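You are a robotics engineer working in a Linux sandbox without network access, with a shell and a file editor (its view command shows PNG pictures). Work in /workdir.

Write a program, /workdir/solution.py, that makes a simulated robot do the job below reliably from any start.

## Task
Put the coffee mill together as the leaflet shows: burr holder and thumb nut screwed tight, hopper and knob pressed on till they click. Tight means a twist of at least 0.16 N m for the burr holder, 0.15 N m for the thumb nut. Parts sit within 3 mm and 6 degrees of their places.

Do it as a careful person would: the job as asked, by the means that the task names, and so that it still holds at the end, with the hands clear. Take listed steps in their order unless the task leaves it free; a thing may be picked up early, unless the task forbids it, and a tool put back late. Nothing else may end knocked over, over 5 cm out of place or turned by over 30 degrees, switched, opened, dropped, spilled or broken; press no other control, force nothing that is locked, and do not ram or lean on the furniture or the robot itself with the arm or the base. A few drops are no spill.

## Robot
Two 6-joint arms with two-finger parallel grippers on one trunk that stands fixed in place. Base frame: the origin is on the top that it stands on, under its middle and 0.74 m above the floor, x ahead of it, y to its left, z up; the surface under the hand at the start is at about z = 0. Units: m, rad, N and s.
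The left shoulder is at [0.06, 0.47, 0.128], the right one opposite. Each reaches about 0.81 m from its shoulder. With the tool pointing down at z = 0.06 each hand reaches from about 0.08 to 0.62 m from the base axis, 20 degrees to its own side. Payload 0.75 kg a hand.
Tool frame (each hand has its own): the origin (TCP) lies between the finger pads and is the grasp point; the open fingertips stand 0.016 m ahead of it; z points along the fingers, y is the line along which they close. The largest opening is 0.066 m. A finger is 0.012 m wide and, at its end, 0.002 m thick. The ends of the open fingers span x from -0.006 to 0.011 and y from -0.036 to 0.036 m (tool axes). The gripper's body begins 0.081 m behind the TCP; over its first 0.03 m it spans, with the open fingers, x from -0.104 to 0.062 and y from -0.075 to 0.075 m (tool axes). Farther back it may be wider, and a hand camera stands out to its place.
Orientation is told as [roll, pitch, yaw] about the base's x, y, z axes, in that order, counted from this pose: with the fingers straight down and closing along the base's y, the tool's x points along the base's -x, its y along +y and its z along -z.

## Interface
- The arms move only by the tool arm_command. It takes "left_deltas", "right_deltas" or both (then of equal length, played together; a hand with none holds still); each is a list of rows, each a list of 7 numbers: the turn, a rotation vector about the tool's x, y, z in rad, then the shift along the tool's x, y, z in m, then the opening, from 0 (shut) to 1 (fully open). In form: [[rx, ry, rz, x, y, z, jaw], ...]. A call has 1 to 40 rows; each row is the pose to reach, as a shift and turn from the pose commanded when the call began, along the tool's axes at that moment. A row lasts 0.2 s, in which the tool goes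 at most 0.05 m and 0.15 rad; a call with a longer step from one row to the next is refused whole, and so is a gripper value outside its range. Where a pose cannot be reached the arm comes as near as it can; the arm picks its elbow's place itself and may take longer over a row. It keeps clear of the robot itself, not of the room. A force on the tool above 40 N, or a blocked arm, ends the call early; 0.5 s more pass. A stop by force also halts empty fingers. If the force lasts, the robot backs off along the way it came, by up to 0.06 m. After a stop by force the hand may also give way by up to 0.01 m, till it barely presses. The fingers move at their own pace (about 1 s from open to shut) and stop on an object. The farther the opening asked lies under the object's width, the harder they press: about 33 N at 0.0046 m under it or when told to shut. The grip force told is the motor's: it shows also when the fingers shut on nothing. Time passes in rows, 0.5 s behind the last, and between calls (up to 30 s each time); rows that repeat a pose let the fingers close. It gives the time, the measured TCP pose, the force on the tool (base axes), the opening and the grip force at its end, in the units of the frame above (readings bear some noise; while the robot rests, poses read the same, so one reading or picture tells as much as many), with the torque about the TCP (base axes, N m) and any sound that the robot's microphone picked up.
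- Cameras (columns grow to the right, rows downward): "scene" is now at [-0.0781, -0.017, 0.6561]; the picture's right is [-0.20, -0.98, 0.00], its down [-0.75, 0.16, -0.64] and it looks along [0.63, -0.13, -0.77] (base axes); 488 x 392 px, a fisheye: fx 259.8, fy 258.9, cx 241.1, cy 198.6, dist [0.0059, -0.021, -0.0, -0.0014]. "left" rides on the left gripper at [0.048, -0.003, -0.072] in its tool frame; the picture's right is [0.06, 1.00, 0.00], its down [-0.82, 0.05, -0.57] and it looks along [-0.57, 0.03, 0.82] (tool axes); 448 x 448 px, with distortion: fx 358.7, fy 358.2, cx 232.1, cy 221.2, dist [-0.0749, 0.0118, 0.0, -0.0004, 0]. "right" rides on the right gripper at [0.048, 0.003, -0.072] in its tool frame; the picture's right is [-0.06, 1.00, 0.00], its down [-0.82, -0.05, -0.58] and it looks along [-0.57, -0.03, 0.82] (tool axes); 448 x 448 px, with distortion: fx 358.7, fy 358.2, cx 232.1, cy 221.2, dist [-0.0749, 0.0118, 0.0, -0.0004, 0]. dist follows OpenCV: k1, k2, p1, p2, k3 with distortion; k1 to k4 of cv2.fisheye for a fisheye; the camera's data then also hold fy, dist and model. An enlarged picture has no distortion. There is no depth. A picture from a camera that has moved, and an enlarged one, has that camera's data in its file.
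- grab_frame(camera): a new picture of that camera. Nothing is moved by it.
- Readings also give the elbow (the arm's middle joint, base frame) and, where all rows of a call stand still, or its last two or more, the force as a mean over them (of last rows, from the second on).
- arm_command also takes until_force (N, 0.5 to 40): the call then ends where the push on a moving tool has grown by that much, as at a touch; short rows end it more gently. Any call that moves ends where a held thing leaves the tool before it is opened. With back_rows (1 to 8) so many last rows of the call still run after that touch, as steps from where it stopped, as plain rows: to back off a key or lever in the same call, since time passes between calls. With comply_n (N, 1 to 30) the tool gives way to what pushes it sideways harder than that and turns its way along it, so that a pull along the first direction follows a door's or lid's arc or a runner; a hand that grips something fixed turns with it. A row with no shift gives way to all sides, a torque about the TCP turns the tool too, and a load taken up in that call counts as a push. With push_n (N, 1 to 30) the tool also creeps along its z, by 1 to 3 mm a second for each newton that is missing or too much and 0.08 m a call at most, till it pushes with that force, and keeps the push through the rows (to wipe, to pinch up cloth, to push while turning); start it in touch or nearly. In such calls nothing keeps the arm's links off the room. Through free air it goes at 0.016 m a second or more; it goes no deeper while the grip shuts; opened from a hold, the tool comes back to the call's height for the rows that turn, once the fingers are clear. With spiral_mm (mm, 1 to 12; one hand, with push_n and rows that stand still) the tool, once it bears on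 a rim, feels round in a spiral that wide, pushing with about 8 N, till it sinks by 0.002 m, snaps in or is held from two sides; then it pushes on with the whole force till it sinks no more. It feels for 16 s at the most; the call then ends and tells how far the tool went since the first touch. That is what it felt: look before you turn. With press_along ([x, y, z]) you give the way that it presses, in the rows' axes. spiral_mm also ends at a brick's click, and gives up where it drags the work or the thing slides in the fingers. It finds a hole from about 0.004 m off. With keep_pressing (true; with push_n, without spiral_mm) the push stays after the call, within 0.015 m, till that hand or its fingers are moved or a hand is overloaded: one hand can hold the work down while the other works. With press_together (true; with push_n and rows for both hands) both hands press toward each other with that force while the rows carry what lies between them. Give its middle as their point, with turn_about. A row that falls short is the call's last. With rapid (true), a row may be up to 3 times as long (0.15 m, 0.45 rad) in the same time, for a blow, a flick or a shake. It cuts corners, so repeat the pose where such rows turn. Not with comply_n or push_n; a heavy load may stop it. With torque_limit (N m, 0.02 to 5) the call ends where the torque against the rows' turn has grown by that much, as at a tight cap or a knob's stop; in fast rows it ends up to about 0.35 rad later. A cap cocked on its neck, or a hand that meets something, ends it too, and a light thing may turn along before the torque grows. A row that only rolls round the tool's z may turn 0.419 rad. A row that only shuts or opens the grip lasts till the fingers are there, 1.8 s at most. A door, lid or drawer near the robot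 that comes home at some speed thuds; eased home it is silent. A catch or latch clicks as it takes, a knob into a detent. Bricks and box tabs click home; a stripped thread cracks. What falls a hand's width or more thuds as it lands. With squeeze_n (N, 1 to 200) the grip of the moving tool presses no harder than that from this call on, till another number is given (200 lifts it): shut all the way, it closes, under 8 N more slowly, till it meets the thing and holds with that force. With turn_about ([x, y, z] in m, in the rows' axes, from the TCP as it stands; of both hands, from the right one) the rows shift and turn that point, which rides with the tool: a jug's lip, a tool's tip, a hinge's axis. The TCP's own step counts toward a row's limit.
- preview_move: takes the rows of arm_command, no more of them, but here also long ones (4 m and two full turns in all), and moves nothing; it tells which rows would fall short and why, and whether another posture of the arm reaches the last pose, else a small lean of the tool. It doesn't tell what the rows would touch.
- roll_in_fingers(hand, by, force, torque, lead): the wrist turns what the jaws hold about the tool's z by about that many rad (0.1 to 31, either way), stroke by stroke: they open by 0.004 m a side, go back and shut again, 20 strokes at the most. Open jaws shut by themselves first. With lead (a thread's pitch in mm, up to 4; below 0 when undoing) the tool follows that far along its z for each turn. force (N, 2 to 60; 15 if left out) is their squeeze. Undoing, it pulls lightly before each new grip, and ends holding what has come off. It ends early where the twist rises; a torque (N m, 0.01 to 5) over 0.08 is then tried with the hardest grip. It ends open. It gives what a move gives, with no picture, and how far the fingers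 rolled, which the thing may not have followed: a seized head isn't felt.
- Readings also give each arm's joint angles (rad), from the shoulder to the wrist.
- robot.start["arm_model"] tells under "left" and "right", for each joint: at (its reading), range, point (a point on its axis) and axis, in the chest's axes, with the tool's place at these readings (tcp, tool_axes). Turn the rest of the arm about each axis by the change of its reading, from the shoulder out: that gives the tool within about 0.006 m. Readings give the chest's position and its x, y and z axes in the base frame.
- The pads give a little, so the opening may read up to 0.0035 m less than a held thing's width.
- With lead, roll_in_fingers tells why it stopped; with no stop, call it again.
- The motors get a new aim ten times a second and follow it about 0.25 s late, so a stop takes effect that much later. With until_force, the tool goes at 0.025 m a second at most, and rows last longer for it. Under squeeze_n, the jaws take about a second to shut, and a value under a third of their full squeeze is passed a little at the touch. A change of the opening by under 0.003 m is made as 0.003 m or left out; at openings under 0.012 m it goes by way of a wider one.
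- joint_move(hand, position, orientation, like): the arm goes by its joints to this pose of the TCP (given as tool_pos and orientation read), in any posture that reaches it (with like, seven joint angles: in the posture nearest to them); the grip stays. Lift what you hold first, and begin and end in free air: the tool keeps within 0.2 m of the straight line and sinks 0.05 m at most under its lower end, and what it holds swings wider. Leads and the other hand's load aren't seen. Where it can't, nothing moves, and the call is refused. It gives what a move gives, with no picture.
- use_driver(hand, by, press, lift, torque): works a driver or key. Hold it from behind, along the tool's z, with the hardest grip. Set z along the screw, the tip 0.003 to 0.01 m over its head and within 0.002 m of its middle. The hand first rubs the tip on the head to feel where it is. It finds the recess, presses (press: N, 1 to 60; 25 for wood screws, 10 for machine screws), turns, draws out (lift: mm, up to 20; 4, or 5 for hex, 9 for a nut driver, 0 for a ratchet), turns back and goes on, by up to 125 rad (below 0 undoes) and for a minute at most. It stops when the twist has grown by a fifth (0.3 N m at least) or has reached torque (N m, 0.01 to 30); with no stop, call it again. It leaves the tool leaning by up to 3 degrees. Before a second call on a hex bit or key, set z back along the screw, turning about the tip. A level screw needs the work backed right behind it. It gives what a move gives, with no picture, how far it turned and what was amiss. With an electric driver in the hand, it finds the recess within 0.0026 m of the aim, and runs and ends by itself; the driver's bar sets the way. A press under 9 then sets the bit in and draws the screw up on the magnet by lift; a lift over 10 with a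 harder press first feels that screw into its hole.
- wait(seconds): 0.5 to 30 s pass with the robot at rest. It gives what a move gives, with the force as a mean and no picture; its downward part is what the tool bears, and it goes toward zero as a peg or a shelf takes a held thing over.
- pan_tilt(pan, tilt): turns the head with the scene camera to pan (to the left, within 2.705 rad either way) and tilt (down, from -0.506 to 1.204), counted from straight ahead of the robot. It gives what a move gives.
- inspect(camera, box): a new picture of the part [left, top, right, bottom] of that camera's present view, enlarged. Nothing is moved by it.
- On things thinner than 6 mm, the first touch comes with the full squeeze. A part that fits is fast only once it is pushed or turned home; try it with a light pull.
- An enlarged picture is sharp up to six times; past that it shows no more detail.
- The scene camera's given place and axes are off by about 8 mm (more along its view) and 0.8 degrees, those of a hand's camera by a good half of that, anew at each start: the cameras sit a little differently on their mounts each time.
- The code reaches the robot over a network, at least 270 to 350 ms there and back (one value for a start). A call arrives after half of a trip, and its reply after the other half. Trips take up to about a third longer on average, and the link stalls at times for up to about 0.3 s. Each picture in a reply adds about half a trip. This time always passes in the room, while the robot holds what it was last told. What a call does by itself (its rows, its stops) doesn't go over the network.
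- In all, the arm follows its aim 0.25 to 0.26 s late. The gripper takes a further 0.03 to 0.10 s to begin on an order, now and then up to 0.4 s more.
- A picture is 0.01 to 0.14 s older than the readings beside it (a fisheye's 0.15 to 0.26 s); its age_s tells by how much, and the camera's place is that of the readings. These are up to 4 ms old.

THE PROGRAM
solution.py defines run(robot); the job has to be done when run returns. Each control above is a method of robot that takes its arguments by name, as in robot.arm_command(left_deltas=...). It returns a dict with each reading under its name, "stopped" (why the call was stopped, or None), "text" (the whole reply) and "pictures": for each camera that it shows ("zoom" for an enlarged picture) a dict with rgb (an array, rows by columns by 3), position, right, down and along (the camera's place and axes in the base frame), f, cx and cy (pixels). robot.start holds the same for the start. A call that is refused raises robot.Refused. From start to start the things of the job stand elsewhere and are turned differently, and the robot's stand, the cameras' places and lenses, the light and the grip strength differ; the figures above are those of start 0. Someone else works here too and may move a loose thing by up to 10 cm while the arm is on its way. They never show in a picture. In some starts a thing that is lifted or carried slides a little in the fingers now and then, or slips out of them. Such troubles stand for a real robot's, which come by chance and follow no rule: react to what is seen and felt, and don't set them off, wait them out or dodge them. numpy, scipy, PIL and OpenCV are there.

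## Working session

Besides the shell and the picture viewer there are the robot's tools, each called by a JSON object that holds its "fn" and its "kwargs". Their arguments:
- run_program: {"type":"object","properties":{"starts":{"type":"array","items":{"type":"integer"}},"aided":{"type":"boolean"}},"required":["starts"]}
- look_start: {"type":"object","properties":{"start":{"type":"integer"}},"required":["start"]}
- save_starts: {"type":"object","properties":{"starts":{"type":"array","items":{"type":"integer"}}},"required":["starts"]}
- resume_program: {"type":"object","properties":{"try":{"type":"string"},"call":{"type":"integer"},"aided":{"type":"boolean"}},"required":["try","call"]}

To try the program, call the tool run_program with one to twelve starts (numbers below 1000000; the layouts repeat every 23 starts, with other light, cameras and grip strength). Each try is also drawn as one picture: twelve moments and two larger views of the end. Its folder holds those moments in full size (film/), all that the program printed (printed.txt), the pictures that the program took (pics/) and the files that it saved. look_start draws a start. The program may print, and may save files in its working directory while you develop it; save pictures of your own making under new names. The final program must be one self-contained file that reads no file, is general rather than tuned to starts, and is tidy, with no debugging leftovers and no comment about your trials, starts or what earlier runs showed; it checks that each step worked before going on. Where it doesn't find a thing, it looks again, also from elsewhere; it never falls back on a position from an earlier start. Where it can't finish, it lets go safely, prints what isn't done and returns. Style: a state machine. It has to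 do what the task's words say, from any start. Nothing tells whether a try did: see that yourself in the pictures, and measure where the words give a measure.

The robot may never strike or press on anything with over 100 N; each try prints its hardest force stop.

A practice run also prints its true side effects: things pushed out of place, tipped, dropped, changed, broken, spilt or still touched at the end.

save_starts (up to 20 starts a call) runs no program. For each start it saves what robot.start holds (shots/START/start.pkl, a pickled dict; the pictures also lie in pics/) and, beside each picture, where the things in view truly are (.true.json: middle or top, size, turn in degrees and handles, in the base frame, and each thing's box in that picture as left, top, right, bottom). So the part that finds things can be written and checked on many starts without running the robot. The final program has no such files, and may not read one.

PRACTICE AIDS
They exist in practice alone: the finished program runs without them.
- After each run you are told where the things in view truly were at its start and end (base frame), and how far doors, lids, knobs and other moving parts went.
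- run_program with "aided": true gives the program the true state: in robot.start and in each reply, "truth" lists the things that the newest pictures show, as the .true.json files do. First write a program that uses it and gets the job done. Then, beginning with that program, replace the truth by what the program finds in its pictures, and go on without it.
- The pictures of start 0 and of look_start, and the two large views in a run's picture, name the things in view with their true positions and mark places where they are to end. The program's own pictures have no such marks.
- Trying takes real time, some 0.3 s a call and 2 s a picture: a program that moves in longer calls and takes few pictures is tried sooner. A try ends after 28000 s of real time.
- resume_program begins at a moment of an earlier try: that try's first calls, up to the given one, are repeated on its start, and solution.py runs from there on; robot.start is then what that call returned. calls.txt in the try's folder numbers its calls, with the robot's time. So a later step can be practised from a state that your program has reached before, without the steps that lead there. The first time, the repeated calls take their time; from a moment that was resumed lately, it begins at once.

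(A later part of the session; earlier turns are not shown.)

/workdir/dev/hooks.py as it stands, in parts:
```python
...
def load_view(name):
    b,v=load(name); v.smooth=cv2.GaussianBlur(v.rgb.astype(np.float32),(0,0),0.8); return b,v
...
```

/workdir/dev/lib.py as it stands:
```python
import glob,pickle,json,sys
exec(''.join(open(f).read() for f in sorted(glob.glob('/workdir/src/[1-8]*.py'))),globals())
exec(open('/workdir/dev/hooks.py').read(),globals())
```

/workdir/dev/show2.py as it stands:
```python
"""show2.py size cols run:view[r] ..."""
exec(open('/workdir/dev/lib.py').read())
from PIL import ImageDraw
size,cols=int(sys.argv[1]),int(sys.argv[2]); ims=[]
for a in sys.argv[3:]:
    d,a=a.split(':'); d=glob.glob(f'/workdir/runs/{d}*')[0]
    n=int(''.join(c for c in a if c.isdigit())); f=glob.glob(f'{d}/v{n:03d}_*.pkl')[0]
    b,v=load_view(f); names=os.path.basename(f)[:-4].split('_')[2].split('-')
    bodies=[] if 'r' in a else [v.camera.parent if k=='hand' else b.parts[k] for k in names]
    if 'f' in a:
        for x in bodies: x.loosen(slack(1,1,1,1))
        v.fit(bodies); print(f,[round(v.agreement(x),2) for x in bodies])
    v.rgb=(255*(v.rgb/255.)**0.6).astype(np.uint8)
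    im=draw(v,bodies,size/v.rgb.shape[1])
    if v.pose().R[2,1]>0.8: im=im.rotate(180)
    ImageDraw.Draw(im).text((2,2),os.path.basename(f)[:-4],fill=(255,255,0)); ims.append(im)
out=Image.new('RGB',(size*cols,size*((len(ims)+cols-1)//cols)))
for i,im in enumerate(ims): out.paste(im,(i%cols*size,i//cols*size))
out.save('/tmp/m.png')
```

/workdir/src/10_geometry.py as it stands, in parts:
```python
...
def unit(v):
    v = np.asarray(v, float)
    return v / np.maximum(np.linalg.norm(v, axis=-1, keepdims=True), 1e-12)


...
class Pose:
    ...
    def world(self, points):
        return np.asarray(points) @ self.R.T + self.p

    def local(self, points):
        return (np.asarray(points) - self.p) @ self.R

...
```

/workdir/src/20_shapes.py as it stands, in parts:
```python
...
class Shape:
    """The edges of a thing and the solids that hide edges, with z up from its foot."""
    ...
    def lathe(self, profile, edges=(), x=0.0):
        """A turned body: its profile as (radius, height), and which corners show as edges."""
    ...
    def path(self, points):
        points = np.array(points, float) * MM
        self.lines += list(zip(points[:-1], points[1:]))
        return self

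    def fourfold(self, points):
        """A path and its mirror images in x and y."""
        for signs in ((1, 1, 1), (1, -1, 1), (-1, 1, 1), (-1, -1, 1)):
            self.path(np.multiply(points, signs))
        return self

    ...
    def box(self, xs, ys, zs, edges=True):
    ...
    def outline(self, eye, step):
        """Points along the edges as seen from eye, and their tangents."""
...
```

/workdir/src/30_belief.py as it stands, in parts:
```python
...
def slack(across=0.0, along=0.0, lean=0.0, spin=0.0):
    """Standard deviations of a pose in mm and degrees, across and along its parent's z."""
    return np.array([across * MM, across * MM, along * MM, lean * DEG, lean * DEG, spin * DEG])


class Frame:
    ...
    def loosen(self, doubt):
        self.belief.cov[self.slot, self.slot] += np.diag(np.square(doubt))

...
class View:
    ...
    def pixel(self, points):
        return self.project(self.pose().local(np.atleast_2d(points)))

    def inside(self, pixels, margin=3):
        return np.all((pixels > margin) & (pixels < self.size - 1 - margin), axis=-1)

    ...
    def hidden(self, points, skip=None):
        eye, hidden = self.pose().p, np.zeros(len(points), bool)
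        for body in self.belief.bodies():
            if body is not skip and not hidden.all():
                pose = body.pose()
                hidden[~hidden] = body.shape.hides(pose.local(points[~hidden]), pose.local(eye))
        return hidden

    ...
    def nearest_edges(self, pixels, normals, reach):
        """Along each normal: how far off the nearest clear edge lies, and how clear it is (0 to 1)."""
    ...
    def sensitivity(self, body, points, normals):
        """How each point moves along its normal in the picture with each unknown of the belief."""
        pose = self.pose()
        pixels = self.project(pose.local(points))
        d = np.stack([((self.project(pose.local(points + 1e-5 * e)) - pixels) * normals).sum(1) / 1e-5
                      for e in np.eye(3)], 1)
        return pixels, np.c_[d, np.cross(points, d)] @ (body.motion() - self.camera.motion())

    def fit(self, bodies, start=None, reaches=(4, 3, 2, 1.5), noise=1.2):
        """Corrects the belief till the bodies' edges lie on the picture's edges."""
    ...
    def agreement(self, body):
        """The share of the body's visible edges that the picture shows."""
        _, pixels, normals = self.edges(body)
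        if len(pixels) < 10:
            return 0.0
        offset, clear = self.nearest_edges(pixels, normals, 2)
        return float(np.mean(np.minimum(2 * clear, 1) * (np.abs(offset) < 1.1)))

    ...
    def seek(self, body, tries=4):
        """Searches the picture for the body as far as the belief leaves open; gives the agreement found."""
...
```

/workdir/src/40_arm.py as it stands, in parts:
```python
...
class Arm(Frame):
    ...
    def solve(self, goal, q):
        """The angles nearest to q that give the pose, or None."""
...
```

View /tmp/m.png

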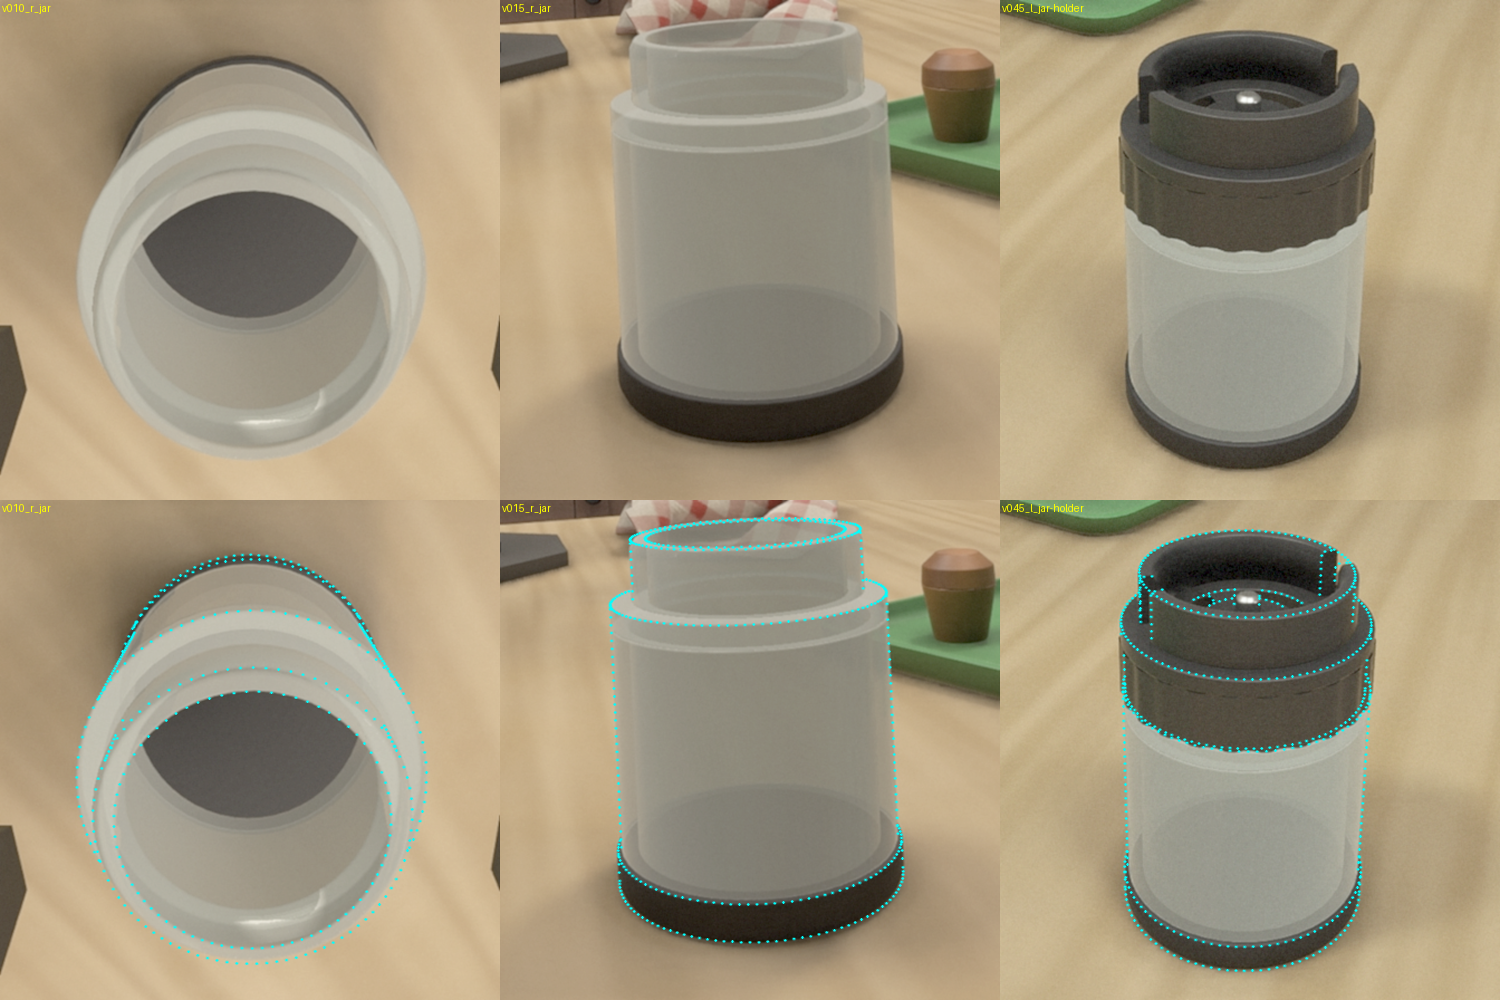

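```bash
cd /workdir; python3 dev/show2.py 500 3 017:50r 017:58r 018:64r 018:62r 018:78r 026:205r
```

```text
(no output)
```

View /tmp/m.png

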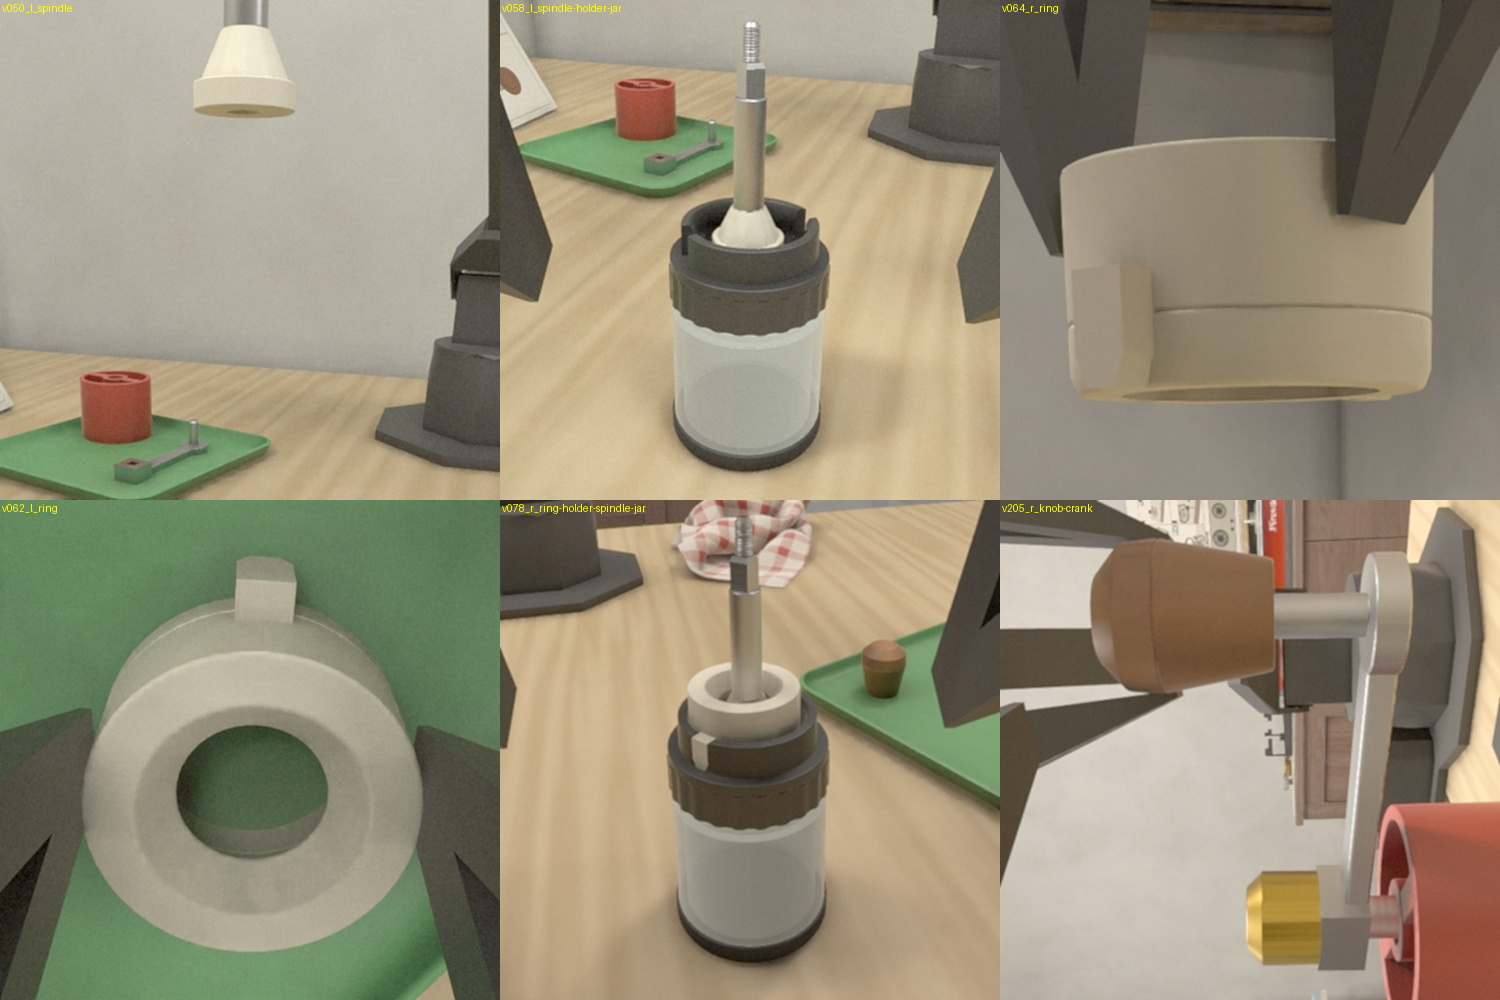

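```bash
cd /workdir; cat > dev/dims2.py <<'E'
exec(open('/workdir/dev/lib.py').read())
from types import SimpleNamespace as NS
def jar(d): return Shape().lathe([(0,0),(d.r0,0),(d.r0,d.z1),(d.r1,d.z1),(d.r1,d.z2),(d.r2,d.z2),(d.r2,d.H),(d.r3,d.H),(d.r3,d.z2),(0,d.z2)],edges=(1,2,4,6,7))
def holder(d): return (Shape().lathe([(0,0),(d.r0,0),(d.r0,13),(d.r1,13),(d.r1,d.z1),(d.r2,d.z1),(d.r2,d.H),(d.r3,d.H),(d.r3,d.z1),(d.r4,d.z1),(d.r4,14),(d.r5,14),(d.r5,d.z1),(d.r6,d.z1),(d.r6,d.z2),(0,d.z2)],edges=(1,4,6,7,9,12))
    .fourfold([(np.sqrt(d.r2**2-d.s**2),d.s,d.z1),(np.sqrt(d.r2**2-d.s**2),d.s,d.H),(np.sqrt(d.r3**2-d.s2**2),d.s2,d.H),(np.sqrt(d.r3**2-d.s2**2),d.s2,d.z1)]).fourfold([(d.k,9.9,d.z1),(d.k,14.9,d.z1)]))
def spindle(d): return (Shape().lathe([(0,0),(d.r0,0),(d.r0,d.z1),(d.r1,d.z1),(d.r2,d.z2),(d.r3,d.z2),(d.r3,d.z3),(0,d.z3)],edges=(1,2,4,6))
    .box((-d.a,d.a),(-d.a,d.a),(d.z3,d.z4)).lathe([(d.r4,d.z4),(d.r4,d.H-1),(d.r4-1,d.H),(0,d.H)],edges=(2,)))
def ring(d):
    s=Shape().lathe([(12.5,0),(d.r0-1,0),(d.r0,d.z0),(d.r0,d.H),(d.r1,d.H),(d.r2,d.z2),(12.5,0)],edges=(1,3,4,5))
    s.fourfold([(19.2,d.w,d.z3),(d.l,d.w,d.z3),(d.l,d.w,d.z4),(d.l,d.w2,0),(d.l,0,0)]).fourfold([(d.l,d.w,d.z3),(d.l,0,d.z3)])
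    return s.box((-d.l,-19),(-d.w,d.w),(d.z4,d.z3),edges=False).box((19,d.l),(-d.w,d.w),(d.z4,d.z3),edges=False)
def hopper(d): return Shape().lathe([(d.r1,0),(d.r0,0),(d.r0,d.H),(d.r1,d.H),(d.r1,0)],edges=(1,2,3)).lathe([(d.r3,42),(d.r2,42),(d.r2,d.z),(d.r3,d.z),(d.r3,42)],edges=(2,3))
def crank(d): return (Shape().box((-d.a,d.a),(-d.a,d.a),(0,d.h)).box((d.a,d.L-9.5),(-d.w,d.w),(0,d.t))
    .fourfold([(0,d.s,d.h),(d.s,d.s,d.h),(d.s,0,d.h)])
    .lathe([(0,0),(d.r0,0),(d.r0,d.t2),(d.r1,d.t2),(d.r1,d.H-1),(d.r1-1,d.H),(0,d.H)],edges=(1,2,5),x=d.L))
def nut(d): return Shape().lathe([(0,0),(d.r0,0),(d.r0,d.z1),(d.r1,d.H),(0,d.H)],edges=(1,2,3))
def knob(d): return Shape().lathe([(0,0),(d.r0,0),(d.r1,d.z1),(d.r1,d.z2),(d.r2,d.H),(0,d.H)],edges=(1,2,3,4))
D=dict(jar=(dict(r0=30,z1=7,r1=29.3,z2=58.6,r2=24.5,H=72,r3=21.3),dict(r0=.05,H=.05)),
 holder=(dict(r0=28.7,r1=29,z1=17,r2=24.6,H=29,r3=21,r4=15.55,r5=10.6,r6=2.9,z2=23.6,s=4.2,s2=3.7,k=4.2),dict(r1=.1,H=.1)),
 spindle=(dict(r0=12.5,z1=5.9,r1=11,r2=6,z2=18,r3=5.1,z3=57.6,a=3.5,z4=70,r4=2.9,H=83),dict(r0=.1,H=.1)),
 ring=(dict(r0=19.5,z0=2,H=22,r1=13.5,r2=9.2,z2=14.2,w=3.3,w2=1.8,l=24.3,z3=11.3,z4=3),dict(r0=.1,H=.1,z0=.01)),
 hopper=(dict(r0=29,H=50,r1=25.5,r2=10.35,r3=6.3,z=50),dict(r0=.1,H=.1)),
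 crank=(dict(a=9.55,h=12.8,L=79.6,w=5.15,t=6.5,s=3.6,r0=10.8,t2=6.7,r1=4,H=26),dict(L=.15,H=.2)),
 nut=(dict(r0=11.83,z1=14.3,r1=7.76,H=18),dict(H=.1)),
 knob=(dict(r0=10.15,r1=14,z1=20.3,z2=28,r2=8.35,H=33),dict(r1=.1,H=.1)))
if __name__=='__main__':
  for name in sys.argv[1:]:
    make=globals()[name]; d0,fix=D[name]; keys=list(d0); x0=np.array([d0[k] for k in keys],float); x=x0.copy(); sig=np.array([fix.get(k,1.0) for k in keys])
    fs=[f for r in ('008','013','015','017','018','019','021','026') for f in sorted(glob.glob(f'/workdir/runs/{r}*/v*.pkl')) if name in os.path.basename(f)[:-4].split('_')[2].split('-')]
    if len(fs)>36: fs=[fs[i] for i in np.linspace(0,len(fs)-1,36).astype(int)]
    V=[]
    for f in fs:
        b,v=load_view(f); body=b.parts[name]; body.shape=make(NS(**dict(zip(keys,x))))
        b.belief.cov*=0; body.loosen(slack(1.5,1.5,1,1.5)); cov=b.belief.cov.copy(); sc=v.seek(body); b.belief.cov=cov
        if sc>0.35: V.append((b,v,body,cov,f))
    for it,reach in enumerate((4,3,3,2,2,1.5,1.5)):
        sh=make(NS(**dict(zip(keys,x)))); shs=[make(NS(**dict(zip(keys,x+1e-3*e)))) for e in np.eye(len(x))]
        H=np.diag(1/sig**2); g=(x0-x)/sig**2; ag=[]
        for b,v,body,cov,f in V:
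            body.shape=sh; b.belief.cov=cov.copy(); v.fit([body],reaches=(reach,reach)); ag.append(v.agreement(body))
            pose=body.pose(); eye=pose.local(v.pose().p); step=4*np.linalg.norm(eye)/v.focal[0]
            pts,tan=sh.outline(eye,step); alt=[s.outline(eye,step)[0] for s in shs]
            if any(len(a)!=len(pts) for a in alt): continue
            keep=v.inside(v.pixel(pose.world(pts))); keep[keep]=~v.hidden(pose.world(pts[keep]))
            if keep.sum()<20: continue
            px=v.pixel(pose.world(pts[keep])); al=unit(v.pixel(pose.world(pts[keep]+1e-5*tan[keep]))-px); nr=np.c_[-al[:,1],al[:,0]]
            off,clear=v.nearest_edges(px,nr,reach); w=clear/(1+(off/(0.4*reach))**2)**2/1.2**2
            Jd=np.stack([((v.pixel(pose.world(a[keep]))-px)*nr).sum(1)/1e-3 for a in alt],1)
            Jp=v.sensitivity(body,pose.world(pts[keep]),nr)[1][:,body.slot]
            A=np.linalg.inv(Jp.T@(Jp*w[:,None])+np.linalg.inv(cov[body.slot,body.slot])); B=Jd.T@(Jp*w[:,None])
            H+=0.1*(Jd.T@(Jd*w[:,None])-B@A@B.T); g+=0.1*(Jd.T@(w*off)-B@A@(Jp.T@(w*off)))
        x=x+np.linalg.solve(H,g)
        if it in(0,6): print(name,len(V),'of',len(fs),'agree',np.percentile(ag,[5,25,50,75]))
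    print('  ',{k:(round(float(a),2),round(float(s),2)) for k,a,s in zip(keys,x,np.sqrt(np.diag(np.linalg.inv(H))))},flush=True)
E
export OMP_NUM_THREADS=1 OPENBLAS_NUM_THREADS=1; (python3 dev/dims2.py jar holder nut knob > /tmp/a.txt 2>&1 &  python3 dev/dims2.py spindle ring hopper crank > /tmp/b.txt 2>&1; wait); cat /tmp/a.txt /tmp/b.txt
```

```text
jar 36 of 36 agree [0.65 0.79 0.83 0.85]
jar 36 of 36 agree [0.64 0.74 0.79 0.83]
   {'r0': (30.03, 0.04), 'z1': (7.1, 0.07), 'r1': (29.18, 0.04), 'z2': (58.68, 0.08), 'r2': (24.63, 0.08), 'H': (71.99, 0.05), 'r3': (21.31, 0.06)}
holder 36 of 36 agree [0.61 0.67 0.77 0.81]
holder 36 of 36 agree [0.6  0.68 0.75 0.8 ]
   {'r0': (28.71, 0.09), 'r1': (29.05, 0.07), 'z1': (16.98, 0.07), 'r2': (24.66, 0.07), 'H': (28.95, 0.08), 'r3': (21.21, 0.07), 'r4': (15.6, 0.05), 'r5': (10.69, 0.05), 'r6': (2.92, 0.1), 'z2': (23.6, 1.0), 's': (4.36, 0.06), 's2': (3.87, 0.1), 'k': (4.01, 0.1)}
nut 26 of 26 agree [0.64 0.81 0.87 0.92]
nut 26 of 26 agree [0.67 0.79 0.87 0.92]
   {'r0': (11.9, 0.09), 'z1': (14.23, 0.09), 'r1': (7.87, 0.07), 'H': (17.99, 0.09)}
knob 28 of 28 agree [0.57 0.69 0.76 0.87]
knob 28 of 28 agree [0.58 0.74 0.79 0.84]
   {'r0': (9.99, 0.07), 'r1': (13.97, 0.06), 'z1': (20.54, 0.09), 'z2': (28.02, 0.1), 'r2': (8.32, 0.06), 'H': (33.01, 0.09)}
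spindle 35 of 36 agree [0.57 0.67 0.73 0.78]
spindle 35 of 36 agree [0.61 0.73 0.78 0.81]
   {'r0': (12.56, 0.07), 'z1': (6.09, 0.25), 'r1': (11.2, 0.33), 'r2': (5.83, 0.09), 'z2': (17.9, 0.27), 'r3': (5.3, 0.04), 'z3': (57.76, 0.25), 'a': (3.39, 0.04), 'z4': (70.05, 0.26), 'r4': (2.88, 0.04), 'H': (82.99, 0.1)}
ring 23 of 23 agree [0.7  0.72 0.79 0.85]
ring 23 of 23 agree [0.76 0.8  0.82 0.87]
   {'r0': (19.52, 0.07), 'z0': (2.0, 0.01), 'H': (21.98, 0.08), 'r1': (13.62, 0.06), 'r2': (9.06, 0.07), 'z2': (14.8, 0.2), 'w': (3.32, 0.03), 'w2': (1.74, 0.31), 'l': (23.74, 0.12), 'z3': (11.1, 0.16), 'z4': (3.07, 0.46)}
hopper 36 of 36 agree [0.82 0.86 0.89 0.92]
hopper 36 of 36 agree [0.83 0.88 0.91 0.94]
   {'r0': (29.17, 0.06), 'H': (49.9, 0.09), 'r1': (25.68, 0.06), 'r2': (10.32, 0.04), 'r3': (6.48, 0.05), 'z': (49.96, 0.11)}
crank 36 of 36 agree [0.63 0.69 0.78 0.86]
crank 36 of 36 agree [0.67 0.82 0.87 0.89]
   {'a': (9.51, 0.04), 'h': (12.05, 0.12), 'L': (79.62, 0.14), 'w': (5.27, 0.03), 't': (6.02, 0.06), 's': (3.71, 0.08), 'r0': (10.94, 0.05), 't2': (6.22, 0.07), 'r1': (4.05, 0.04), 'H': (25.91, 0.12)}
```

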